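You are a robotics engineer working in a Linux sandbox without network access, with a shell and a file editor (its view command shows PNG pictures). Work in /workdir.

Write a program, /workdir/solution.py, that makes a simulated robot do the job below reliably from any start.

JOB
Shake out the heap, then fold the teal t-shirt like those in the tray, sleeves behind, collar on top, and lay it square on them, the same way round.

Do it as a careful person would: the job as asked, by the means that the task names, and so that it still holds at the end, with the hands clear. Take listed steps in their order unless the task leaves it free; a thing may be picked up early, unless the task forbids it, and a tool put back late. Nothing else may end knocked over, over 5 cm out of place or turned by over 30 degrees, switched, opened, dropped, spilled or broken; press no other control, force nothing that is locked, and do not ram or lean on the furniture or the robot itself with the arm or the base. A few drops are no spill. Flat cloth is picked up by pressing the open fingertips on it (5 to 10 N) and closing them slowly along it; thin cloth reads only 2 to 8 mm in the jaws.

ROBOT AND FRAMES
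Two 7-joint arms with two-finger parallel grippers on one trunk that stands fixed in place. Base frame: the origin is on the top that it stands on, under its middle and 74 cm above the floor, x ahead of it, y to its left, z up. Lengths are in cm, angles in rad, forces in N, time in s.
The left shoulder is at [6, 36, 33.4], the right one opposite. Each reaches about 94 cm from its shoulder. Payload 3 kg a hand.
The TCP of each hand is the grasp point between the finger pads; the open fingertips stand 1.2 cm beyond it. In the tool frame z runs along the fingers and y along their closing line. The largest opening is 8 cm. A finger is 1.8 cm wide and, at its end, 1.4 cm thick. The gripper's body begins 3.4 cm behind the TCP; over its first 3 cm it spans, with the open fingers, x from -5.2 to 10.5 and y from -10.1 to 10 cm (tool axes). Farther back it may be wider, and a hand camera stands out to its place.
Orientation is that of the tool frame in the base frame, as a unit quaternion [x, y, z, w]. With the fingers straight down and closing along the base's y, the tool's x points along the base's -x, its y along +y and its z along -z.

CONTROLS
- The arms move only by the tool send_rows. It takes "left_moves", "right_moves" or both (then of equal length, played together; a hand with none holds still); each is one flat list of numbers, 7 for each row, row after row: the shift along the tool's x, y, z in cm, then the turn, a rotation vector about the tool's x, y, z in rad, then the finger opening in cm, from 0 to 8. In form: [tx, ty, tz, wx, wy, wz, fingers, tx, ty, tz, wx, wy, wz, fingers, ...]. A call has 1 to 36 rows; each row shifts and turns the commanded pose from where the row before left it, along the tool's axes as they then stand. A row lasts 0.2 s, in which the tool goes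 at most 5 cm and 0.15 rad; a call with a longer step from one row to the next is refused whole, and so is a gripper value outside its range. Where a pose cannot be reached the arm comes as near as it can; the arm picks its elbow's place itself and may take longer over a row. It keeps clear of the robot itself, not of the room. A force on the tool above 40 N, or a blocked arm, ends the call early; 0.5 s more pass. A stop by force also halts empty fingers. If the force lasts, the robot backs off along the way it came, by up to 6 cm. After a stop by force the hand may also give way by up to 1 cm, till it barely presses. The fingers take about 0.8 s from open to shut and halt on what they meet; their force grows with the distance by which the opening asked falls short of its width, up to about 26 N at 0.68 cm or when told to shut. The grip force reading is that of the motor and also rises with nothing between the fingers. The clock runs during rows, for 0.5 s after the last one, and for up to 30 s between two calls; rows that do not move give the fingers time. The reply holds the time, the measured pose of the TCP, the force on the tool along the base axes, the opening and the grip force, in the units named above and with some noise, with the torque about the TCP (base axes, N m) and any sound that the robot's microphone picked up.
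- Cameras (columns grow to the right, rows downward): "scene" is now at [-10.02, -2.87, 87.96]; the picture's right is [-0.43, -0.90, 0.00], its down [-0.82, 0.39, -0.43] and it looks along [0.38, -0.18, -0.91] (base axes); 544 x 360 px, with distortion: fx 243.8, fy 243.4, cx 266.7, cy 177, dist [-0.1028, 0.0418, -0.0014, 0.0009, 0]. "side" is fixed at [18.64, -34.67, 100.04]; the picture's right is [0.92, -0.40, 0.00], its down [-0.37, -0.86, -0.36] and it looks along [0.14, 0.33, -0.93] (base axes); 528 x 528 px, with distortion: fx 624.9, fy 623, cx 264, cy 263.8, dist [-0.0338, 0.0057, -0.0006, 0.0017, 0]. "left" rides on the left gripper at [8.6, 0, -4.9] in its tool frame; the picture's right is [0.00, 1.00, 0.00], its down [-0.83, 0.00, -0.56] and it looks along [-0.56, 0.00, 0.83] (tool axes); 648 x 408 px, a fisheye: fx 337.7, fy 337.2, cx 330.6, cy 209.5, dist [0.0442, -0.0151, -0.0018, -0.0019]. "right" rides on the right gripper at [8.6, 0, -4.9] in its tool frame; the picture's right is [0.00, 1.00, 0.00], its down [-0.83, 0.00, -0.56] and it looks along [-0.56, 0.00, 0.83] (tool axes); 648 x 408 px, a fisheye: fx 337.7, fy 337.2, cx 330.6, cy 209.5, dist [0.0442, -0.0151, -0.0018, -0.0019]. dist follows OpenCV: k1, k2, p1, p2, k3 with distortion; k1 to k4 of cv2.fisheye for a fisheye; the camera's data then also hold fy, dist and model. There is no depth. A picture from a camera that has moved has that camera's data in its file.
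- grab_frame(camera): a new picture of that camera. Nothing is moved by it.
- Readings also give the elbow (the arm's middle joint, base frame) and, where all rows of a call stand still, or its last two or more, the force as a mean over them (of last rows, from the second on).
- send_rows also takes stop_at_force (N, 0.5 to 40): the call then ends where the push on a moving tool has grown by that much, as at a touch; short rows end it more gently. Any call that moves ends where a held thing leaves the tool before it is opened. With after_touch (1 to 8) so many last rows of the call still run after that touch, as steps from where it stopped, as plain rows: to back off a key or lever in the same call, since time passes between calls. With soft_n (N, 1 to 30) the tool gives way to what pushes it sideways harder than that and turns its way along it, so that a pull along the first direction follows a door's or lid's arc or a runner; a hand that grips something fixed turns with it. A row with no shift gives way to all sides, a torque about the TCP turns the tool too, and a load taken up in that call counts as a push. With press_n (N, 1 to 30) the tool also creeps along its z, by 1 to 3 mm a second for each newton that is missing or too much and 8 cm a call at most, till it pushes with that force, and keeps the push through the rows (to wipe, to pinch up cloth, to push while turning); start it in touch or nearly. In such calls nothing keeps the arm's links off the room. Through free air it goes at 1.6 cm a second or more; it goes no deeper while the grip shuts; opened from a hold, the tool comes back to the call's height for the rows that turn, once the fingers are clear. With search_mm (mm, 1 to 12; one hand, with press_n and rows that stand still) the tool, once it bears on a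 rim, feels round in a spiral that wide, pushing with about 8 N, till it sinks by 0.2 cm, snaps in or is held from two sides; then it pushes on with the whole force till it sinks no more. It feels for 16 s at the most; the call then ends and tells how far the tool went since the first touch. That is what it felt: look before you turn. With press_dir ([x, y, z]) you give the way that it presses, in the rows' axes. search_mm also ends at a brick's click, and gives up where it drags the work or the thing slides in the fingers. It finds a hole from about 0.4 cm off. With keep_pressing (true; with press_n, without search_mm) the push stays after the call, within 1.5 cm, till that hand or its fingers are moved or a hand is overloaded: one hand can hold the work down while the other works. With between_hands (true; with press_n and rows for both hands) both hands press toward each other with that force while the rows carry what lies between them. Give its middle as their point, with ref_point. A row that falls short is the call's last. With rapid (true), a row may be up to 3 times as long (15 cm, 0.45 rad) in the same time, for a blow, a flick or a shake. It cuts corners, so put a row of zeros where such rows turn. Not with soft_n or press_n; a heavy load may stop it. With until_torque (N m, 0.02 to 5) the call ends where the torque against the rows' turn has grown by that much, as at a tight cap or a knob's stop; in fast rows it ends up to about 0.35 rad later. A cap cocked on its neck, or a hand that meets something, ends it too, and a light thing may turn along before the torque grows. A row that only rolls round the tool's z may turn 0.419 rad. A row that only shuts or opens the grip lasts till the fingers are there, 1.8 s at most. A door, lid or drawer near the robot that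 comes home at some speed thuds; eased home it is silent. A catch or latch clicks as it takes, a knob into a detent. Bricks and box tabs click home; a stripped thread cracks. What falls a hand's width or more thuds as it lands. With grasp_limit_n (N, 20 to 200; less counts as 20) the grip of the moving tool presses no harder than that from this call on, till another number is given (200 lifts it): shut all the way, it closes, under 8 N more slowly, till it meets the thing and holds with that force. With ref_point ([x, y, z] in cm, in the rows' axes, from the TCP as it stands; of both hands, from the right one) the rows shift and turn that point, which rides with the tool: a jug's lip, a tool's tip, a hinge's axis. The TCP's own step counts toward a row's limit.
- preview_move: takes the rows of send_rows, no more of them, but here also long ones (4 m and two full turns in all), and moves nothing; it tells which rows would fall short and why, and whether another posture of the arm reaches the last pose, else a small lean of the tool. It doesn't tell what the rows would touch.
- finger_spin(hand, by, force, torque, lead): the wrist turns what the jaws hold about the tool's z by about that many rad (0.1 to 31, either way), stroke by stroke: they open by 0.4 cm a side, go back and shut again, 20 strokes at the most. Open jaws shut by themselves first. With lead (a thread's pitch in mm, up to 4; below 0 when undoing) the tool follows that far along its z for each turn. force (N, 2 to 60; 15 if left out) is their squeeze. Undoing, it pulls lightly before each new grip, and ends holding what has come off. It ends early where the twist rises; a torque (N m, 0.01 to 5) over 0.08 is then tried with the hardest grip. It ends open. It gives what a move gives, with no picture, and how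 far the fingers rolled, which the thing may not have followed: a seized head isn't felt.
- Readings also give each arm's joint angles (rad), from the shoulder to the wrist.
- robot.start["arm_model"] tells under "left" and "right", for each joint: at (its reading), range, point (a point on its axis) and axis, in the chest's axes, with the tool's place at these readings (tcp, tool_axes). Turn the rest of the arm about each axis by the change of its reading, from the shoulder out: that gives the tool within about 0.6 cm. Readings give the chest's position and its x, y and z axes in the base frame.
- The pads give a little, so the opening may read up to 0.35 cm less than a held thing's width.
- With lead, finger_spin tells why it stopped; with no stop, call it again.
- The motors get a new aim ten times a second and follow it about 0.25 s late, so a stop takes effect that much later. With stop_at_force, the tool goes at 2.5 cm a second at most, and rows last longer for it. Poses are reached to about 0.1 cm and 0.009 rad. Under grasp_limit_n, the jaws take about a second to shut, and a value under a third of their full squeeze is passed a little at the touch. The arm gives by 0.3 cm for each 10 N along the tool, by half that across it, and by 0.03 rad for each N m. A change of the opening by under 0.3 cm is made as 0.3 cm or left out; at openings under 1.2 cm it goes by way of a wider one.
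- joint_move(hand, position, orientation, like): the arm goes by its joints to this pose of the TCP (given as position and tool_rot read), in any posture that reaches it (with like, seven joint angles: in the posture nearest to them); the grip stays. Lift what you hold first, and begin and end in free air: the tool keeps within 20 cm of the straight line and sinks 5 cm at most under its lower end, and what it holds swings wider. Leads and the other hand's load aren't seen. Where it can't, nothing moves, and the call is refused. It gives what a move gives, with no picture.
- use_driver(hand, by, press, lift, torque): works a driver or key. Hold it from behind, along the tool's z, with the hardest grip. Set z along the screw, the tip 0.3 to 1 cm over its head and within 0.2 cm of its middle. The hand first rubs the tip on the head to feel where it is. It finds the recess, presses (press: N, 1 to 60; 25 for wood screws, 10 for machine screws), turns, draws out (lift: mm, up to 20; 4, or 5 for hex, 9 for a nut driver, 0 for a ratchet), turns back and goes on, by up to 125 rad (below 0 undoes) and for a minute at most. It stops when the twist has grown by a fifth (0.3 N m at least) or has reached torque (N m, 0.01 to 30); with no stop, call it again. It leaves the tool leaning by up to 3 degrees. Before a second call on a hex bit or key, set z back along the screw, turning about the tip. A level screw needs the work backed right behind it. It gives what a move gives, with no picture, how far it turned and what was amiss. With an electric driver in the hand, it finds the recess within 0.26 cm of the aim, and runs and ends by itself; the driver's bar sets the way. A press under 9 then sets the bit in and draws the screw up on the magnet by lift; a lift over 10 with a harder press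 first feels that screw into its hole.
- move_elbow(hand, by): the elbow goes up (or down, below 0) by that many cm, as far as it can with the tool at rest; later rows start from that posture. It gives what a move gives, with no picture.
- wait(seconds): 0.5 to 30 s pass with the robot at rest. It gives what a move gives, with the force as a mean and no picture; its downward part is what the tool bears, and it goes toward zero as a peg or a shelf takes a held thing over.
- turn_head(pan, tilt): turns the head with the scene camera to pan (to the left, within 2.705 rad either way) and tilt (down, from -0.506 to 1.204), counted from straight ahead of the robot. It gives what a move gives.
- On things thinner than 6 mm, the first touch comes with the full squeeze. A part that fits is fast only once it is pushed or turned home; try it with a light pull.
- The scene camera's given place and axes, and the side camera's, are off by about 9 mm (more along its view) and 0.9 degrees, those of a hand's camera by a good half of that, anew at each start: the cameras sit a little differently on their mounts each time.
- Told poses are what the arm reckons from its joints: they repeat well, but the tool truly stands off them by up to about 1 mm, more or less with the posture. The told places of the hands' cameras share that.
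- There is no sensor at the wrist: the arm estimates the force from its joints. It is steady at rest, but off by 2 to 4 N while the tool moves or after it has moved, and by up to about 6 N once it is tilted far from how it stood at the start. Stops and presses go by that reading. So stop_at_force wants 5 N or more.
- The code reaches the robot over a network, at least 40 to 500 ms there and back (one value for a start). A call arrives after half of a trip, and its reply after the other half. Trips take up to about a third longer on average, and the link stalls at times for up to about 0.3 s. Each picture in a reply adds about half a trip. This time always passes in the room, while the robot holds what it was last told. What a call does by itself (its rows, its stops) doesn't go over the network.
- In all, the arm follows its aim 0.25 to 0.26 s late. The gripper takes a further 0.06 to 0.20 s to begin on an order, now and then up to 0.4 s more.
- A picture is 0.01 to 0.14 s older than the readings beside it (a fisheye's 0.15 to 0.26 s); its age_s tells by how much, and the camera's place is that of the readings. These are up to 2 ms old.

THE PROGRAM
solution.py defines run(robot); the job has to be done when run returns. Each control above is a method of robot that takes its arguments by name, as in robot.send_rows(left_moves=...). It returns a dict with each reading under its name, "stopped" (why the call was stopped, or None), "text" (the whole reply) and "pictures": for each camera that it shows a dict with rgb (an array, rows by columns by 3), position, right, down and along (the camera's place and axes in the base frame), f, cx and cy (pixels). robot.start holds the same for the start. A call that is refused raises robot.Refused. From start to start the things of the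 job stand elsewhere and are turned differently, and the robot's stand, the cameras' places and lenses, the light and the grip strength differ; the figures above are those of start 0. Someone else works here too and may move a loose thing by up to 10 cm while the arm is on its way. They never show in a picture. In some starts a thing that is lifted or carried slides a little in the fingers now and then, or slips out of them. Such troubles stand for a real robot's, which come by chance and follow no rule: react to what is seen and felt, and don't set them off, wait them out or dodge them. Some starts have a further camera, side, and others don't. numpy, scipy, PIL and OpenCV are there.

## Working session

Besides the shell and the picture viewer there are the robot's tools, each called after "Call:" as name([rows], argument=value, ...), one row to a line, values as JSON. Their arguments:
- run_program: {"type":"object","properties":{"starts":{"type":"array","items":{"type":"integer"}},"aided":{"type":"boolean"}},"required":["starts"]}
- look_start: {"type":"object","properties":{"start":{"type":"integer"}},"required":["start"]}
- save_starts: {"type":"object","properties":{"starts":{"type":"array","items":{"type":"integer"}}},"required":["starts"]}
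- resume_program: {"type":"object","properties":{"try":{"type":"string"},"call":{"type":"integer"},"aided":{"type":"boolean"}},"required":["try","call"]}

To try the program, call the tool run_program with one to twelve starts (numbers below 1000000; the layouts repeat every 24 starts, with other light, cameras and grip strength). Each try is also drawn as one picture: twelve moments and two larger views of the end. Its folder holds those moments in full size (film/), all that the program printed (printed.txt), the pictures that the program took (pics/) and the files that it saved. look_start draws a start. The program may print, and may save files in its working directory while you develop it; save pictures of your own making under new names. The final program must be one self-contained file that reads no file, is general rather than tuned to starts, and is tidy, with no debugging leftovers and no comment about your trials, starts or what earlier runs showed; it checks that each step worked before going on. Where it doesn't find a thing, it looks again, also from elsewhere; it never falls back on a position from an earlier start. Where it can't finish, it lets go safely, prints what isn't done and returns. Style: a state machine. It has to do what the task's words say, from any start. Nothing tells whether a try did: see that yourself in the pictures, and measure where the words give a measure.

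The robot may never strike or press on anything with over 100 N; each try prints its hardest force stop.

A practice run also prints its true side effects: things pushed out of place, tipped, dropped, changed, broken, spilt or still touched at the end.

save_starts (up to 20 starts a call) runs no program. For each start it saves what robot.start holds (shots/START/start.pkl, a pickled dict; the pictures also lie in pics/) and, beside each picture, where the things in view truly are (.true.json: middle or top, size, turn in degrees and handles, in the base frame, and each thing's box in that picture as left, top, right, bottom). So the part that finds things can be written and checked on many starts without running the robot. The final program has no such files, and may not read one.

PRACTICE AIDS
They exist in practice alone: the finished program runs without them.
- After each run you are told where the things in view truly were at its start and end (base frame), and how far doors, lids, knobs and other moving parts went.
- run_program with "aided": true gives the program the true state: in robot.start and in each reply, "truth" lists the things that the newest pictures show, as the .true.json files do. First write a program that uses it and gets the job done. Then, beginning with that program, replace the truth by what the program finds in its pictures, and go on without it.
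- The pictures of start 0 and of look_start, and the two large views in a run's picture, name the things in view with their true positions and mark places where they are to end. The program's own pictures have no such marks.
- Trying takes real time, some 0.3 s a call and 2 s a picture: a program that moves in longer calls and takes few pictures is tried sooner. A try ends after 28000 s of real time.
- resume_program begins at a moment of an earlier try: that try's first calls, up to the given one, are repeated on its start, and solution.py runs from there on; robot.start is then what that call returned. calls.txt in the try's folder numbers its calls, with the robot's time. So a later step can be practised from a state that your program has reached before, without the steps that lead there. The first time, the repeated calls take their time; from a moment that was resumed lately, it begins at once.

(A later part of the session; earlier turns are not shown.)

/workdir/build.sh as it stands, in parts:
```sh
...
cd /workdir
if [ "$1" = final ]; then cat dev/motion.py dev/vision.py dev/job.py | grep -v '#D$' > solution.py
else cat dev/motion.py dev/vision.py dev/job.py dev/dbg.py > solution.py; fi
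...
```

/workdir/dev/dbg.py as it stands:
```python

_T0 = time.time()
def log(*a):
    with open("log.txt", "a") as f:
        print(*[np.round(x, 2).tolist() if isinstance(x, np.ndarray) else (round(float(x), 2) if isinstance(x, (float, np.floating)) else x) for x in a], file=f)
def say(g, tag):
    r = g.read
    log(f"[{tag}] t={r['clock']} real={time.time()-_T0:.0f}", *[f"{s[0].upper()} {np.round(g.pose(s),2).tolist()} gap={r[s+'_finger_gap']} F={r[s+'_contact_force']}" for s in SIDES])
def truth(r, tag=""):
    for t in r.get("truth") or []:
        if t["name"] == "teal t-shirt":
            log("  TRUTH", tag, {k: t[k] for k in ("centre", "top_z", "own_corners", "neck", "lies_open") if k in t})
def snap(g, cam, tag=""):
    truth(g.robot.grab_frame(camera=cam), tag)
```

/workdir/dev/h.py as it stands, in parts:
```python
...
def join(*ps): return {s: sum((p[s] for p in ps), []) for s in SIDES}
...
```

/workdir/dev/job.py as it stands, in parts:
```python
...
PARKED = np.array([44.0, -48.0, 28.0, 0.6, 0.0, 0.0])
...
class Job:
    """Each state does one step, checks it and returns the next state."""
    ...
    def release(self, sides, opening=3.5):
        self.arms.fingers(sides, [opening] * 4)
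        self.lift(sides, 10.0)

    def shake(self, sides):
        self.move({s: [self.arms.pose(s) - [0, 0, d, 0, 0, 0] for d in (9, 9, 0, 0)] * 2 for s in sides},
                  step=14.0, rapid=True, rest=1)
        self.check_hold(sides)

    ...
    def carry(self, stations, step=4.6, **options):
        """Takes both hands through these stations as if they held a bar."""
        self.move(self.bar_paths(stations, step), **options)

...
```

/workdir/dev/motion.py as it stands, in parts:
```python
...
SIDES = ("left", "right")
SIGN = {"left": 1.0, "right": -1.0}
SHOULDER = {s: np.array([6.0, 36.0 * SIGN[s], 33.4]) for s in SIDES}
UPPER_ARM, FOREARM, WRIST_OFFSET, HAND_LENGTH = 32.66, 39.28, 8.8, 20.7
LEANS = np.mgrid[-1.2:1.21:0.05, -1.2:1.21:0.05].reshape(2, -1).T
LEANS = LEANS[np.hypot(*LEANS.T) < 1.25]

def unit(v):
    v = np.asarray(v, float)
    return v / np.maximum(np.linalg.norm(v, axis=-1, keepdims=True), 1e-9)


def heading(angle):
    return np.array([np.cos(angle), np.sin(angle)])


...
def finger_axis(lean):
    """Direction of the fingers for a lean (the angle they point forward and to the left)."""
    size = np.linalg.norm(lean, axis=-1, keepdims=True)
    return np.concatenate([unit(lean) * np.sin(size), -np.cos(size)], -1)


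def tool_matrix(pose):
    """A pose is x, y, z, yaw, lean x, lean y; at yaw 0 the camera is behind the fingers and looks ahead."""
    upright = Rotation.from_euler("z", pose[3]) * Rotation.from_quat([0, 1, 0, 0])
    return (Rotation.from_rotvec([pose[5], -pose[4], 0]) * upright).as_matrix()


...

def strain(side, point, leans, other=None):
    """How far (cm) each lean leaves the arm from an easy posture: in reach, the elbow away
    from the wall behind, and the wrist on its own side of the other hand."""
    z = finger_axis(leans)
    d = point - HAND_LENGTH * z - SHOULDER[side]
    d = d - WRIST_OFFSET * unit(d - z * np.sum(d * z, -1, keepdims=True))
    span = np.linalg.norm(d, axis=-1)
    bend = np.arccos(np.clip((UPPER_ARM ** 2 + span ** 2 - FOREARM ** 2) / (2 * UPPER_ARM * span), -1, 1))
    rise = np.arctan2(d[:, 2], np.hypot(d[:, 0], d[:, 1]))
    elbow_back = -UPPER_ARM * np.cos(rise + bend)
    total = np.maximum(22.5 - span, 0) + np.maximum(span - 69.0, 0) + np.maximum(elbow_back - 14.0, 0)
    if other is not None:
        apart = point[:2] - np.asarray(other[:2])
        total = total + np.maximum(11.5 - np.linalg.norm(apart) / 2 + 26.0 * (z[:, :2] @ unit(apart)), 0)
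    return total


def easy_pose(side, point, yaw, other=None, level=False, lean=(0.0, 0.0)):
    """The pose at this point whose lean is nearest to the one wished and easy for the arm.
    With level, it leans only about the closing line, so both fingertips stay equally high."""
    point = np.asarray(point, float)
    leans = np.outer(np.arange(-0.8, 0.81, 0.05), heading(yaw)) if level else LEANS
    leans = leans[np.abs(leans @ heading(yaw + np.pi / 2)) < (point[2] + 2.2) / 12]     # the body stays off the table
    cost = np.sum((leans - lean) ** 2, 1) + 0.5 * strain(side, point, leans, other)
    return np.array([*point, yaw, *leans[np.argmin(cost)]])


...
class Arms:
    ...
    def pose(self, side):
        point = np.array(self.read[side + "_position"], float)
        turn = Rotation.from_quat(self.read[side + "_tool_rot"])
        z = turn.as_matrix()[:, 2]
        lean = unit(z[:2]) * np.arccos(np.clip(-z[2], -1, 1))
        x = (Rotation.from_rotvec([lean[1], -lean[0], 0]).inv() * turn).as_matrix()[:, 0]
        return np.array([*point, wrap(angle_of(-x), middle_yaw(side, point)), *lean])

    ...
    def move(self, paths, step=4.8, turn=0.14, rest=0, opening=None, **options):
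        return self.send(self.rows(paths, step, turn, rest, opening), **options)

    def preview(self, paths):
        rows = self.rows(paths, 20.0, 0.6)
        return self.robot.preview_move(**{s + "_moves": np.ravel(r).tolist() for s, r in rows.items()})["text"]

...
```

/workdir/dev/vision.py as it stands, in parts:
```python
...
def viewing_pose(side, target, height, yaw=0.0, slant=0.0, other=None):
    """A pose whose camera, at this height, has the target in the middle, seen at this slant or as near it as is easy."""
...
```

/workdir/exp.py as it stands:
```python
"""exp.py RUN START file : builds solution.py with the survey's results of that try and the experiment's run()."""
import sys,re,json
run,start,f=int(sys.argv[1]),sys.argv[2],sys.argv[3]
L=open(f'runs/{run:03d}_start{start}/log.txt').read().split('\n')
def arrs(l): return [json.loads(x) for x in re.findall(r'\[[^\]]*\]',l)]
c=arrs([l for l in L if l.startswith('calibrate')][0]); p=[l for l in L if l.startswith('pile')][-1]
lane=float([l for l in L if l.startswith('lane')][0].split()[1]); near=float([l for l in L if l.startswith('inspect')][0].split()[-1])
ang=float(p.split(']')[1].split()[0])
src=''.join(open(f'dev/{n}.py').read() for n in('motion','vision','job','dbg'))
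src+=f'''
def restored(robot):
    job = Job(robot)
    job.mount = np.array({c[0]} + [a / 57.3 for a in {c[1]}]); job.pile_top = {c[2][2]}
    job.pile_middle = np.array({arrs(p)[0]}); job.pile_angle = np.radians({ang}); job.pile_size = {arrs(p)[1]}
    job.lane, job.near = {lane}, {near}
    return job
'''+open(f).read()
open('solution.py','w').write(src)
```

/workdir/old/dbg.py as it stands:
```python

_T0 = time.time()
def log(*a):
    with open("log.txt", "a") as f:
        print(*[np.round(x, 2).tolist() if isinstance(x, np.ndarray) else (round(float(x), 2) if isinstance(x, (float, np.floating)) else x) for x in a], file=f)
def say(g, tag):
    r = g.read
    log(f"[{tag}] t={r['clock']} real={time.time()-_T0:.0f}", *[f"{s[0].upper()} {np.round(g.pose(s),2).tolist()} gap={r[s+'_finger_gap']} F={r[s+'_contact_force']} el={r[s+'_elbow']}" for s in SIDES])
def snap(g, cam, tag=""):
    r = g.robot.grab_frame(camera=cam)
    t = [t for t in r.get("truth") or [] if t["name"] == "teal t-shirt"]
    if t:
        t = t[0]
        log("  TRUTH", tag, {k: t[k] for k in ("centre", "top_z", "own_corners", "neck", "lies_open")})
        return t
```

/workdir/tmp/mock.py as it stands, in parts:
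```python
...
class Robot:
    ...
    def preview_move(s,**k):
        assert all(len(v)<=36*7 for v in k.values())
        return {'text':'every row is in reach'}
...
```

```bash
cd /workdir && cat runs/029_start14/log.txt
```

```text
at 45 14 True [-0.726, 0.597, 1.269, 2.436, -0.831, 0.604, -0.387] [0.367, 0.033, 0.103, 2.637, 0.321, 0.415, -1.389] [26.0, 43.21, 58.21] [14.3, -31.89, 64.67]
  splay 0.1 []
  splay 0.2 []
  splay 0.3 []
  splay 0.4 []
at 32 14 True [-0.97, 0.468, 1.606, 2.747, -0.859, 0.468, -0.162] [0.506, -0.271, 0.204, 2.99, 0.513, 0.356, -1.34] [20.7, 42.9, 61.7] [4.61, -34.79, 66.0]
  splay 0.1 []
  splay 0.2 []
  splay 0.3 []
  splay 0.4 []
SHORT stopped in row 2 (right hand): the arm was blocked; the commanded pose is now the measured one ['right hand out of reach, approached as far as the arm can: row 2 (row 2: joint 4 at its end (1 is at the shoulder); short by 0.6 cm and 0.0 rad)'] 
at 25 14 False [-1.084, 0.463, 1.813, 2.876, -0.904, 0.436, 0.007] [-0.26, -0.969, 1.335, 3.004, 1.426, 1.042, -1.758] [18.79, 43.11, 62.61] [-16.11, -21.77, 52.88]
  splay 0.1 []
  splay 0.2 ['8: right hand would fall short: row 1 (row 1: joint 4 at its end (1 is at the shoulder); short by 0.9 cm and 0.017 rad; another posture of the arm reaches the last pose)']
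  splay 0.3 ['8: right hand would fall short: row 1, 2 (row 1: joint 4 at its end (1 is at the shoulder); short by 0.3 cm and 0.017 rad; another posture of the arm reaches the last pose)']
  splay 0.4 ['8: right hand would fall short: row 1, 2 (row 1: joint 4 at its end (1 is at the shoulder); short by 0.5 cm and 0.052 rad; another posture of the arm reaches the last pose)']
at 25 4 True [-0.005, 0.421, 0.656, 2.704, -1.52, 0.129, 0.536] [-0.555, -0.878, 1.887, 2.934, 1.899, 0.88, -1.983] [24.9, 31.1, 59.59] [-11.9, -15.7, 51.6]
  splay 0.1 []
  splay 0.2 []
  splay 0.3 []
  splay 0.4 []
at 21 4 True [0.047, 0.403, 0.681, 2.737, -1.635, 0.134, 0.733] [-0.363, -0.801, 1.88, 3.004, 1.944, 0.803, -1.883] [24.0, 29.99, 60.02] [-14.12, -20.0, 53.61]
  splay 0.1 ['5.5: left hand would fall short: row 4 (row 4: the arm would meet the other arm; short by 0.3 cm and 0.0 rad; another posture of the arm reaches the last pose)']
  splay 0.2 []
  splay 0.3 []
  splay 0.4 []
at 18.5 4 True [0.072, 0.407, 0.716, 2.751, -1.738, 0.148, 0.901] [-0.255, -0.752, 1.887, 3.035, 2.0, 0.759, -1.838] [23.79, 29.31, 59.99] [-14.7, -22.49, 54.69]
  splay 0.1 []
  splay 0.2 []
  splay 0.3 []
  splay 0.4 []
at 21 12 True [1.855, 0.26, -0.988, 2.538, -2.375, -0.457, 1.773] [-0.66, 0.55, 1.806, 2.892, 1.997, -0.527, -2.517] [9.09, 22.01, 62.78] [22.7, -38.8, 61.41]
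  splay 0.1 ['8: left hand would fall short: row 2, 3 (row 2: the arm would meet the other arm; short by 0.7 cm and 0.0 rad; another posture of the arm reaches the last pose)']
  splay 0.2 ['5.5: left hand would fall short: row 4 (row 4: the arm would meet the other arm; short by 1.0 cm and 0.0 rad; another posture of the arm reaches the last pose)']
  splay 0.3 []
  splay 0.4 []
SHORT None ['left hand out of reach, approached as far as the arm can: row 3 (row 3: joint 6, 7 at its end (1 is at the shoulder); short by 4.2 cm and 0.035 rad)', 'right hand out of reach, approached as far as the arm can: row 3 (row 3: joint 6, 7 at its end (1 is at the shoulder); short by 2.0 cm and 0.017 rad)'] 
clock: 81.9
left_position: [28.5, 7.2, 15.06]
left_tool_rot: [0.708, 0.705, -0.032, 0.033]
left_contact_force: [-2.2, -1.1, 0.3]
left_torque: [-0.04, -0.37, 0.04]
left_finger_gap: 4.49
left_finger_force: 0.1
left_joint angles: [1.321, 0.236, -0.538, 2.321, -2.801, -0.576, 2.084]
left_elbow: [13.59, 23.2, 62.5]
right_position: [43.94, -48.03, 27.96]
right_tool_rot: [-0.296, 0.955, 0.002, 0.001]
right_contact_force: [0.8, -1.5, 0.1]
right_torque: [0.23, 0.11, -0.2]
right_finger_gap: 4.49
right_finger_force: 0.0
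right_joint angles: [0.031, -0.412, -0.339, 2.62, -0.162, 0.918, -0.78]
right_elbow: [0.59, -38.89, 65.5]
chest position: [0.01, -0.01, 33.39]
chest axes: [[1.0, 0.0, 0.0], [0.0, 1.0, 0.0], [0.0, 0.0, 1.0]]
head pan, tilt: [-0.503, 1.04]
hardest press of base, trunk or arm so far: 179 N
stops so far: 1
```

```bash
cd /workdir && python3 - <<'EOF'
m=open('dev/motion.py').read()
m=m.replace('''UPPER_ARM, FOREARM, WRIST_OFFSET, HAND_LENGTH = 32.66, 39.28, 8.8, 20.7
''','''UPPER_ARM, FOREARM, WRIST_OFFSET, HAND_LENGTH = 32.66, 39.28, 8.8, 20.7
UPPER_ARM_CRANK, FOREARM_CRANK = 0.255, 0.212      # angles between these links and their joints' axes
''')
a=m.index('def strain('); b=m.index('def easy_pose(')
m=m[:a]+'''def elbow_up(side, point, leans):
    """For each lean, the arm with its elbow straight up: its bearing, the distance from shoulder
    to wrist, and how steeply the upper arm rises and the forearm falls."""
    z = finger_axis(leans)
    d = point - HAND_LENGTH * z - SHOULDER[side]
    d = d - WRIST_OFFSET * unit(d - z * np.sum(d * z, -1, keepdims=True))
    span = np.linalg.norm(d, axis=-1)
    rise = np.arctan2(d[:, 2], np.hypot(d[:, 0], d[:, 1]))
    upper, fore = (np.arccos(np.clip((a ** 2 + span ** 2 - b ** 2) / (2 * a * span), -1, 1))
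                   for a, b in ((UPPER_ARM, FOREARM), (FOREARM, UPPER_ARM)))
    return np.arctan2(d[:, 1], d[:, 0]), span, upper + rise, fore - rise


def posture(side, pose):
    """Joint angles near those that give this pose with the elbow straight up."""
    bearing, _, upper, fore = np.ravel(elbow_up(side, pose[:3], pose[None, 4:]))
    upper, fore = upper + UPPER_ARM_CRANK, fore + FOREARM_CRANK
    return [-SIGN[side] * bearing, np.pi / 2 - upper, 0.0, upper + fore, 0.0,
            np.pi / 2 - fore - pose[4:] @ heading(bearing), SIGN[side] * (pose[3] - bearing)]


def strain(side, point, leans, other=None):
    """How far (cm) each lean leaves the arm from an easy posture: in reach, the elbow away
    from the wall behind, and the wrist on its own side of the other hand."""
    _, span, upper, _ = elbow_up(side, point, leans)
    total = np.maximum(22.5 - span, 0) + np.maximum(span - 69.0, 0) + np.maximum(-UPPER_ARM * np.cos(upper) - 14.0, 0)
    if other is not None:
        apart = point[:2] - np.asarray(other[:2])
        total = total + np.maximum(11.5 - np.linalg.norm(apart) / 2 + 26.0 * (finger_axis(leans)[:, :2] @ unit(apart)), 0)
    return total


'''+m[b:]
m=m.replace('''    def preview(self, paths):''','''    def swing(self, side, pose):
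        """Takes one arm by its joints to a pose in free air; tells whether it got there."""
        try:
            self.read = self.robot.joint_move(hand=side, position=pose[:3].tolist(), like=posture(side, pose),
                                              orientation=Rotation.from_matrix(tool_matrix(pose)).as_quat().tolist())
        except self.robot.Refused as refusal:
            log("refused", side, pose, str(refusal)[:200])  #D
            return False
        return not self.read["stopped"]

    def preview(self, paths):''')
open('dev/motion.py','w').write(m)
EOF
cat > ex/c2.py <<'EOF'
def run(robot):
    job = Job(robot); A = job.arms; lane = -4
    def J(tag): log(tag, A.read["clock"], A.read["left_joint angles"], A.read["right_joint angles"], A.read["left_elbow"], A.read["right_elbow"], A.read["text"].split("\n")[-2:])
    v = viewing_pose("left", [43, lane], 56)
    A.swing("left", v); J("view"); log(np.array(posture("left", v)))
    A.swing("right", PARKED); J("parked"); log(np.array(posture("right", PARKED)))
    def bar(x, z, half, splay=0, lx=0):
        return {s: [np.array([x, lane + SIGN[s] * half, z, -SIGN[s] * np.pi / 2, lx, -SIGN[s] * splay])] for s in SIDES}
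    def probe(x, z):
        for splay in (0.0, 0.05):
            out = []
            for half in (7.25, 6.75, 6.25, 5.5):
                p = {s: bar(x, z, 8, splay)[s] + bar(x, z, half, splay)[s] for s in SIDES}
                rows = A.rows(p, 2.0, 0.14)
                t = robot.preview_move(**{s + "_moves": np.ravel(r).tolist() for s, r in rows.items()})["text"]
                if "every row is in reach" not in t:
                    out.append(f"{half}: " + " ".join(t.split("\n"))[:170]); break
            log("  splay", splay, out)
    for s in SIDES:
        ok = A.swing(s, bar(28, 14, 8)[s][0]); J(f"swing {s} {ok}"); log(np.array(posture(s, bar(28, 14, 8)[s][0])))
    probe(28, 14)
    for x, z in ((25, 5), (23, 2.6), (29, 8), (36, 13), (45, 13.5), (60, 4.2)):
        ok = A.move(bar(x, z, 8), step=3.0, opening=4.5); J(f"at {x} {z} {ok}")
        if not ok: break
        probe(x, z)
    A.move(bar(60, 16, 8))
    A.swing("right", PARKED); J("parked")
    A.swing("left", v); J("view")
    for s, p in (("right", [53, -26, 14, 0, 0, 0]), ("left", [23, -18.4, 14, 0, 0, 0])):
        ok = A.swing(s, np.array(p, float)); J(f"swing {s} {ok}")
    A.swing("left", v); J("view")
EOF
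cat dev/motion.py dev/vision.py dev/job.py dev/dbg.py ex/c2.py > solution.py; python3 - <<'EOF'
G={}; exec(open('/workdir/solution.py').read(),G); np=G['np']
print(np.round(G['posture']('left',np.array([53.95,-3.57,26.86,0,0,0])),3), np.round(G['posture']('right',np.array([41.11,-47.72,35.7,0,0,0])),3))
for x,z in ((28,14),(25,5),(23,2.6),(29,8)): print(G['pose_strain']('right',np.array([x,-12,z,1.57,0,0])), np.round(G['posture']('right',np.array([x,-12,z,1.57,0,0])),2))
EOF
```

```text
[0.69  0.28  0.    1.866 0.    0.996 0.69 ] [-0.322 -0.574  0.     2.562  0.     1.153 -0.322]
0.0 [ 0.83 -0.25  0.    2.96  0.    0.43 -0.74]
0.0 [ 0.9   0.12  0.    2.98  0.    0.04 -0.67]
0.0 [ 0.95  0.23  0.    2.98  0.   -0.08 -0.62]
0.0 [ 0.81  0.02  0.    2.93  0.    0.19 -0.76]
```

Call:
run_program(starts=[14], aided=true)

```text
start 14: the program ran to its end; ended at 70 s after 72 calls; force stops 0; side effects: none; picture: runs/030_start14/film.png
truly, at the start (base frame, cm): teal t-shirt middle [32.4, -32.2, 3.2], its own corners (two of the hem, then the upper outer ends) [[40.0, -29.8, 0.1], [33.2, -32.4, 0.1], [25.3, -23.8, 0.1], [39.6, -38.3, 0.1]], the middle of its top edge [23.7, -32.0, 0.5], 21% lying open
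truly, at the end (base frame, cm): teal t-shirt middle [32.4, -32.2, 3.2], its own corners (two of the hem, then the upper outer ends) [[40.0, -29.8, 0.1], [33.2, -32.4, 0.1], [25.3, -23.8, 0.1], [39.6, -38.3, 0.1]], the middle of its top edge [23.7, -32.0, 0.5], 21% lying open
```

```bash
cd /workdir && cat runs/030_start14/log.txt
```

```text
view 2.3 [0.499, 0.358, 0.201, 1.19, 0.213, 1.929, 0.738] [-0.356, -0.805, -0.037, 2.674, -0.028, 1.271, -0.374] [21.59, 25.61, 60.21] [-10.09, -30.29, 61.3] ['chest axes: [[1.0, 0.0001, 0.0], [-0.0001, 1.0, 0.0], [0.0, 0.0, 1.0]]', 'head pan, tilt: [-0.503, 1.04]']
[0.62, 0.36, 0.0, 1.19, 0.0, 1.94, 0.62]
parked 4.2 [0.499, 0.361, 0.201, 1.187, 0.213, 1.932, 0.74] [-0.312, -0.384, 0.007, 2.618, 0.003, 0.911, -0.916] [21.59, 25.61, 60.1] [2.0, -34.71, 65.82] ['chest axes: [[1.0, 0.0001, 0.0], [-0.0001, 1.0, 0.0], [0.0, 0.0, 1.0]]', 'head pan, tilt: [-0.503, 1.04]']
[-0.31, -0.39, 0.0, 2.62, 0.0, 0.91, -0.91]
swing left True 7.9 [1.005, -0.079, -0.037, 2.766, -0.014, 0.454, -0.592] [-0.314, -0.387, 0.007, 2.62, 0.005, 0.909, -0.913] [9.3, 31.3, 65.61] [1.9, -34.6, 65.81] ['chest axes: [[1.0, 0.0, 0.0], [0.0, 1.0, 0.0], [0.0, 0.0, 1.0]]', 'head pan, tilt: [-0.503, 1.04]']
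[0.97, -0.08, 0.0, 2.77, 0.0, 0.46, -0.6]
swing right True 10.9 [1.004, -0.079, -0.037, 2.765, -0.014, 0.456, -0.592] [0.813, -0.251, 0.019, 2.962, 0.01, 0.429, -0.749] [9.3, 31.3, 65.61] [6.0, -35.8, 66.09] ['chest axes: [[1.0, 0.0, 0.0], [0.0, 1.0, 0.0], [0.0, 0.0, 1.0]]', 'head pan, tilt: [-0.503, 1.04]']
[0.83, -0.25, 0.0, 2.96, 0.0, 0.43, -0.74]
  splay 0.0 []
  splay 0.05 []
at 25 5 True 17.1 [1.014, 0.215, 0.019, 2.786, 0.0, 0.143, -0.538] [0.86, 0.12, 0.023, 2.981, -0.061, 0.04, -0.628] [13.7, 23.41, 62.49] [13.71, -26.79, 63.79] ['chest axes: [[1.0, 0.0, 0.0], [0.0, 1.0, 0.0], [0.0, 0.0, 1.0]]', 'head pan, tilt: [-0.503, 1.04]']
  splay 0.0 []
  splay 0.05 []
at 23 2.6 True 22.5 [1.063, 0.297, 0.014, 2.793, -0.005, 0.052, -0.489] [0.953, 0.234, -0.016, 2.981, -0.058, -0.073, -0.576] [14.2, 20.99, 61.18] [14.98, -23.59, 62.21] ['chest axes: [[1.0, 0.0, 0.0], [0.0, 1.0, 0.0], [0.0, 0.0, 1.0]]', 'head pan, tilt: [-0.503, 1.04]']
  splay 0.0 []
  splay 0.05 []
at 29 8 True 28.1 [0.963, 0.138, -0.016, 2.738, -0.014, 0.264, -0.609] [0.723, 0.019, 0.086, 2.927, 0.003, 0.195, -0.766] [13.18, 25.81, 63.6] [12.21, -29.6, 64.8] ['chest axes: [[1.0, 0.0, 0.0], [0.0, 1.0, 0.0], [0.0, 0.0, 1.0]]', 'head pan, tilt: [-0.503, 1.04]']
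  splay 0.0 []
  splay 0.05 []
at 36 13 True 33.8 [0.871, 0.072, -0.052, 2.604, 0.009, 0.468, -0.763] [0.649, -0.058, 0.024, 2.779, -0.005, 0.421, -0.894] [13.09, 28.28, 64.31] [10.99, -32.01, 65.4] ['chest axes: [[1.0, 0.0, 0.0], [0.0, 1.0, 0.0], [0.0, 0.0, 1.0]]', 'head pan, tilt: [-0.503, 1.04]']
  splay 0.0 []
  splay 0.05 []
at 45 13.5 True 39.8 [0.775, 0.208, -0.084, 2.384, 0.033, 0.553, -0.909] [0.578, 0.099, -0.024, 2.543, -0.002, 0.497, -1.016] [16.89, 26.29, 62.61] [15.6, -30.01, 64.0] ['chest axes: [[1.0, 0.0, 0.0], [0.0, 1.0, 0.0], [0.0, 0.0, 1.0]]', 'head pan, tilt: [-0.503, 1.04]']
  splay 0.0 []
  splay 0.05 []
at 60 4.2 True 46.3 [0.372, 0.689, 0.162, 1.888, -0.19, 0.578, -0.909] [0.492, 0.606, -0.07, 2.042, 0.093, 0.496, -1.218] [30.1, 25.2, 52.6] [28.11, -24.81, 54.71] ['chest axes: [[1.0, 0.0, 0.0], [0.0, 1.0, 0.0], [0.0, 0.0, 1.0]]', 'head pan, tilt: [-0.503, 1.04]']
  splay 0.0 []
  splay 0.05 []
parked 55.5 [0.332, 0.457, 0.218, 1.916, -0.136, 0.777, -0.942] [-0.307, -0.391, 0.002, 2.623, 0.0, 0.906, -0.906] [25.49, 27.4, 58.2] [1.78, -34.7, 65.8] ['chest axes: [[1.0, 0.0, 0.0], [0.0, 1.0, 0.0], [0.0, 0.0, 1.0]]', 'head pan, tilt: [-0.503, 1.04]']
view 58.9 [0.506, 0.36, 0.19, 1.189, 0.222, 1.932, 0.738] [-0.307, -0.391, 0.002, 2.623, 0.0, 0.906, -0.906] [21.6, 25.6, 60.1] [1.78, -34.7, 65.8] ['chest axes: [[1.0, 0.0, 0.0], [0.0, 1.0, 0.0], [0.0, 0.0, 1.0]]', 'head pan, tilt: [-0.503, 1.04]']
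swing right True 62.4 [0.506, 0.358, 0.19, 1.192, 0.222, 1.93, 0.738] [0.195, 0.14, 0.01, 2.468, 0.0, 0.534, 0.209] [21.6, 25.61, 60.2] [18.29, -33.5, 63.62] ['chest axes: [[1.0, 0.0, 0.0], [0.0, 1.0, 0.0], [0.0, 0.0, 1.0]]', 'head pan, tilt: [-0.503, 1.04]']
swing left True 65.8 [1.26, 0.344, 0.009, 2.15, -0.014, 0.649, 1.283] [0.195, 0.14, 0.012, 2.468, -0.002, 0.534, 0.209] [11.61, 18.41, 60.4] [18.29, -33.5, 63.62] ['chest axes: [[1.0, 0.0, 0.0], [0.0, 1.0, 0.0], [0.0, 0.0, 1.0]]', 'head pan, tilt: [-0.503, 1.04]']
view 70.1 [0.456, 0.36, 0.257, 1.196, 0.201, 1.923, 0.749] [0.195, 0.14, 0.012, 2.468, -0.002, 0.534, 0.209] [21.8, 25.9, 60.2] [18.3, -33.5, 63.49] ['chest axes: [[1.0, 0.0, 0.0], [0.0, 1.0, 0.0], [0.0, 0.0, 1.0]]', 'head pan, tilt: [-0.503, 1.04]']
```

```bash
cd /workdir && grep -n -A3 "STATE take_corners" runs/028_start15/log.txt | head -4 | cut -c1-250; awk '$2>84 && $2<112' runs/028_start15/calls.txt; python3 - <<'EOF'
s=open('exp.py').read()
s=s.replace("near=float(","edge=float(").replace("job.lane, job.near = {lane}, {near}","job.lane, job.edge = {lane}, {edge}\n    job.arms.opening = {{s: 0.0 if g < 1 else g for s, g in job.arms.opening.items()}}")
open('exp.py','w').write(s)
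EOF
cat > ex/d1.py <<'EOF'
def run(robot):
    job = restored(robot); A = job.arms
    half = job.bar()[4]; lane = job.bar()[1]
    def st(x, z): return (x, lane, z, 0, half, 0)
    def go(track, rest=1, step=4.6, tag=True):
        job.carry([st(*p) for p in track], step, rest=rest)
        if tag: snap(A, "left", str(track[-1]))
    go([(28.5, 37)], 3)
    go([(52, 14.5)], 2); go([(53, 6)]); go([(57, 3.5)]); go([(62.5, 3)])
    go([(56, 20), (50, 43)], tag=False); job.shake(SIDES); log("V2")
    go([(28.5, 37)], 3, tag=False)
    go([(52, 14.5), (53, 6), (57, 3.5), (62.5, 3)])
    go([(56, 20), (50, 43)], tag=False); job.shake(SIDES); log("V3")
    go([(28.5, 37)], 3, tag=False)
    go([(54, 15)], 3, tag=False); go([(53, 8), (53, 3)], step=3); go([(62.5, 2.5)], step=3)
    job.release(SIDES); snap(A, "left")
EOF
python3 exp.py 28 15 ex/d1.py
```

```text
28:[STATE take_corners] t=86.8 real=691 L [44.58, -6.54, 52.49, 0.0, -0.35, -0.0] gap=7.97 F=[-1.4, 1.7, 1.9] R [44.12, -48.0, 27.93, 0.6, -0.01, 0.0] gap=8.0 F=[0.9, -0.4, -0.9]
29-[pinched] t=95.0 real=748 L [27.94, 15.68, 1.63, -0.87, -0.0, -0.01] gap=0.43 F=[-0.2, 2.8, 6.2] R [57.5, -18.95, 1.49, 2.27, 0.0, -0.0] gap=0.32 F=[0.9, -1.9, 7.5]
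30-[STATE lay_out] t=95.0 real=748 L [27.94, 15.68, 1.63, -0.87, -0.0, -0.01] gap=0.43 F=[-0.2, 2.8, 6.2] R [57.5, -18.95, 1.49, 2.27, 0.0, -0.0] gap=0.32 F=[0.9, -1.9, 7.5]
31-[up] t=102.4 real=909 L [50.04, 15.8, 42.77, -1.57, 0.0, 0.0] gap=0.38 F=[-0.9, 1.0, -0.4] R [49.98, -30.99, 42.66, 1.57, -0.0, 0.0] gap=0.32 F=[1.0, -1.1, -0.4]
50 86.8 s send_rows
51 87.1 s grab_frame
52 87.6 s preview_move
53 92.1 s send_rows
54 95.0 s send_rows
55 99.8 s send_rows
56 102.4 s send_rows
57 104.8 s send_rows
58 108.2 s send_rows
59 109.8 s send_rows
60 111.2 s send_rows
```

```bash
cd /workdir && cat ex/d1.py && wc -l dev/*.py && ls
```

```text
def run(robot):
    job = restored(robot); A = job.arms
    half = job.bar()[4]; lane = job.bar()[1]
    def st(x, z): return (x, lane, z, 0, half, 0)
    def go(track, rest=1, step=4.6, tag=True):
        job.carry([st(*p) for p in track], step, rest=rest)
        if tag: snap(A, "left", str(track[-1]))
    go([(28.5, 37)], 3)
    go([(52, 14.5)], 2); go([(53, 6)]); go([(57, 3.5)]); go([(62.5, 3)])
    go([(56, 20), (50, 43)], tag=False); job.shake(SIDES); log("V2")
    go([(28.5, 37)], 3, tag=False)
    go([(52, 14.5), (53, 6), (57, 3.5), (62.5, 3)])
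    go([(56, 20), (50, 43)], tag=False); job.shake(SIDES); log("V3")
    go([(28.5, 37)], 3, tag=False)
    go([(54, 15)], 3, tag=False); go([(53, 8), (53, 3)], step=3); go([(62.5, 2.5)], step=3)
    job.release(SIDES); snap(A, "left")
  125 dev/base.py
   14 dev/dbg.py
   20 dev/e1.py
   64 dev/e2.py
   28 dev/e3.py
   22 dev/e4.py
   91 dev/e5.py
   29 dev/e6.py
   32 dev/f1.py
   55 dev/f2.py
   31 dev/f3.py
   31 dev/f4.py
   23 dev/f5.py
   16 dev/f6.py
   22 dev/f7.py
  116 dev/h.py
  588 dev/job.py
   18 dev/lib2.py
  179 dev/motion.py
  156 dev/vision.py
 1660 total
__pycache__
build.sh
dev
ex
exp.py
old
pics
runs
shots
solution.py
start0
tmp
```

```bash
cd /workdir && cat dev/motion.py
```

```text
import time
import numpy as np
import cv2
from scipy import ndimage
from scipy.optimize import least_squares
from scipy.spatial.transform import Rotation

SIDES = ("left", "right")
SIGN = {"left": 1.0, "right": -1.0}
SHOULDER = {s: np.array([6.0, 36.0 * SIGN[s], 33.4]) for s in SIDES}
UPPER_ARM, FOREARM, WRIST_OFFSET, HAND_LENGTH = 32.66, 39.28, 8.8, 20.7
UPPER_ARM_CRANK, FOREARM_CRANK = 0.255, 0.212      # angles between these links and their joints' axes
LEANS = np.mgrid[-1.2:1.21:0.05, -1.2:1.21:0.05].reshape(2, -1).T
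LEANS = LEANS[np.hypot(*LEANS.T) < 1.25]


def unit(v):
    v = np.asarray(v, float)
    return v / np.maximum(np.linalg.norm(v, axis=-1, keepdims=True), 1e-9)


def heading(angle):
    return np.array([np.cos(angle), np.sin(angle)])


def angle_of(v):
    return float(np.arctan2(v[1], v[0]))


def wrap(angle, about=0.0, period=2 * np.pi):
    return about + (angle - about + period / 2) % period - period / 2


def finger_axis(lean):
    """Direction of the fingers for a lean (the angle they point forward and to the left)."""
    size = np.linalg.norm(lean, axis=-1, keepdims=True)
    return np.concatenate([unit(lean) * np.sin(size), -np.cos(size)], -1)


def tool_matrix(pose):
    """A pose is x, y, z, yaw, lean x, lean y; at yaw 0 the camera is behind the fingers and looks ahead."""
    upright = Rotation.from_euler("z", pose[3]) * Rotation.from_quat([0, 1, 0, 0])
    return (Rotation.from_rotvec([pose[5], -pose[4], 0]) * upright).as_matrix()


def middle_yaw(side, point):
    """The yaw at which the last joint is in the middle of its range."""
    return angle_of(np.asarray(point[:2]) - SHOULDER[side][:2]) - 0.79 * SIGN[side]


def elbow_up(side, point, leans):
    """For each lean, the arm with its elbow straight up: its bearing, the distance from shoulder
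    to wrist, and how steeply the upper arm rises and the forearm falls."""
    z = finger_axis(leans)
    d = point - HAND_LENGTH * z - SHOULDER[side]
    d = d - WRIST_OFFSET * unit(d - z * np.sum(d * z, -1, keepdims=True))
    span = np.linalg.norm(d, axis=-1)
    rise = np.arctan2(d[:, 2], np.hypot(d[:, 0], d[:, 1]))
    upper, fore = (np.arccos(np.clip((a ** 2 + span ** 2 - b ** 2) / (2 * a * span), -1, 1))
                   for a, b in ((UPPER_ARM, FOREARM), (FOREARM, UPPER_ARM)))
    return np.arctan2(d[:, 1], d[:, 0]), span, upper + rise, fore - rise


def posture(side, pose):
    """Joint angles near those that give this pose with the elbow straight up."""
    bearing, _, upper, fore = np.ravel(elbow_up(side, pose[:3], pose[None, 4:]))
    upper, fore = upper + UPPER_ARM_CRANK, fore + FOREARM_CRANK
    return [-SIGN[side] * bearing, np.pi / 2 - upper, 0.0, upper + fore, 0.0,
            np.pi / 2 - fore - pose[4:] @ heading(bearing), SIGN[side] * (pose[3] - bearing)]


def strain(side, point, leans, other=None):
    """How far (cm) each lean leaves the arm from an easy posture: in reach, the elbow away
    from the wall behind, and the wrist on its own side of the other hand."""
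    _, span, upper, _ = elbow_up(side, point, leans)
    total = np.maximum(22.5 - span, 0) + np.maximum(span - 69.0, 0) + np.maximum(-UPPER_ARM * np.cos(upper) - 14.0, 0)
    if other is not None:
        apart = point[:2] - np.asarray(other[:2])
        total = total + np.maximum(11.5 - np.linalg.norm(apart) / 2 + 26.0 * (finger_axis(leans)[:, :2] @ unit(apart)), 0)
    return total


def easy_pose(side, point, yaw, other=None, level=False, lean=(0.0, 0.0)):
    """The pose at this point whose lean is nearest to the one wished and easy for the arm.
    With level, it leans only about the closing line, so both fingertips stay equally high."""
    point = np.asarray(point, float)
    leans = np.outer(np.arange(-0.8, 0.81, 0.05), heading(yaw)) if level else LEANS
    leans = leans[np.abs(leans @ heading(yaw + np.pi / 2)) < (point[2] + 2.2) / 12]     # the body stays off the table
    cost = np.sum((leans - lean) ** 2, 1) + 0.5 * strain(side, point, leans, other)
    return np.array([*point, yaw, *leans[np.argmin(cost)]])


def pose_strain(side, pose, other=None):
    return float(strain(side, pose[:3], pose[None, 4:6], other)[0])


class Arms:
    """Sends pose paths to the robot and keeps its newest readings."""

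    def __init__(self, robot):
        self.robot = robot
        self.read = robot.start
        self.opening = {s: float(np.clip(robot.start[s + "_finger_gap"], 0, 8)) for s in SIDES}

    def gap(self, side):
        return self.read[side + "_finger_gap"]

    def pose(self, side):
        point = np.array(self.read[side + "_position"], float)
        turn = Rotation.from_quat(self.read[side + "_tool_rot"])
        z = turn.as_matrix()[:, 2]
        lean = unit(z[:2]) * np.arccos(np.clip(-z[2], -1, 1))
        x = (Rotation.from_rotvec([lean[1], -lean[0], 0]).inv() * turn).as_matrix()[:, 0]
        return np.array([*point, wrap(angle_of(-x), middle_yaw(side, point)), *lean])

    def send(self, rows, **options):
        """Plays rows; tells whether all of them ran."""
        for first in range(0, len(next(iter(rows.values()))), 36):
            part = {s: np.asarray(r, float)[first:first + 36] for s, r in rows.items()}
            self.read = self.robot.send_rows(**{s + "_moves": r.ravel().tolist() for s, r in part.items()}, **options)
            self.opening.update({s: r[-1, 6] for s, r in part.items()})
            if self.read["stopped"] or "out of reach" in self.read["text"]:
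                log("SHORT", self.read["stopped"], [l for l in self.read["text"].split("\n") if "out of reach" in l], [(np.round(self.pose(s), 2).tolist(), self.read[s + "_elbow"], self.read[s + "_joint angles"]) for s in SIDES] if "outside" in str(self.read["stopped"]) or "robot" in str(self.read["stopped"]) else "")  #D
                return False
        return True

    def rows(self, paths, step, turn, rest=0, opening=None):
        """Rows that take the hands in step through their lists of poses."""
        chains = {s: np.vstack([self.pose(s), p]) for s, p in paths.items()}
        legs = np.stack([np.diff(c, axis=0) for c in chains.values()])
        swing = np.abs(legs[..., 3]) + np.linalg.norm(legs[..., 4:], axis=-1)
        counts = np.maximum(np.linalg.norm(legs[..., :3], axis=-1) / step, swing / turn).max(0)
        counts = np.maximum(np.ceil(counts), 1).astype(int)
        rows = {}
        for side, chain in chains.items():
            poses = [chain[0]]
            for a, b, n in zip(chain, chain[1:], counts):
                poses += list(np.linspace(a, b, n + 1)[1:])
            poses += [chain[-1]] * rest
            frames = [tool_matrix(p) for p in poses]
            grip = self.opening[side] if opening is None else opening
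            rows[side] = [[*(A.T @ (b[:3] - a[:3])), *Rotation.from_matrix(A.T @ B).as_rotvec(), grip]
                          for a, b, A, B in zip(poses, poses[1:], frames, frames[1:])]
        return rows

    def move(self, paths, step=4.8, turn=0.14, rest=0, opening=None, **options):
        return self.send(self.rows(paths, step, turn, rest, opening), **options)

    def swing(self, side, pose):
        """Takes one arm by its joints to a pose in free air; tells whether it got there."""
        try:
            self.read = self.robot.joint_move(hand=side, position=pose[:3].tolist(), like=posture(side, pose),
                                              orientation=Rotation.from_matrix(tool_matrix(pose)).as_quat().tolist())
        except self.robot.Refused as refusal:
            log("refused", side, pose, str(refusal)[:200])  #D
            return False
        return not self.read["stopped"]

    def preview(self, paths):
        rows = self.rows(paths, 20.0, 0.6)
        return self.robot.preview_move(**{s + "_moves": np.ravel(r).tolist() for s, r in rows.items()})["text"]

    def can_move(self, paths):
        return "every row is in reach" in self.preview(paths)

    def fingers(self, sides, openings, **options):
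        """One row for each opening; a slight roll keeps the rows at their usual length."""
        rows = [[0, 0, 0, 0, 0, 0.002 * (-1) ** i, g] for i, g in enumerate(openings)]
        return self.send({s: rows for s in sides}, **options)

    def raise_elbows(self):
        """Brings back up an elbow that has swung out to the side."""
        for side in SIDES:
            pose = self.pose(side)
            across = heading(angle_of((pose[:3] - HAND_LENGTH * finger_axis(pose[4:]) - SHOULDER[side])[:2]) + np.pi / 2)
            off = (np.array(self.read[side + "_elbow"]) - SHOULDER[side])[:2] @ across
            if abs(off) > 6.0:
                self.read = self.robot.move_elbow(hand=side, by=15.0)
                log("elbow", side, off, self.read[side + "_elbow"])  #D
```

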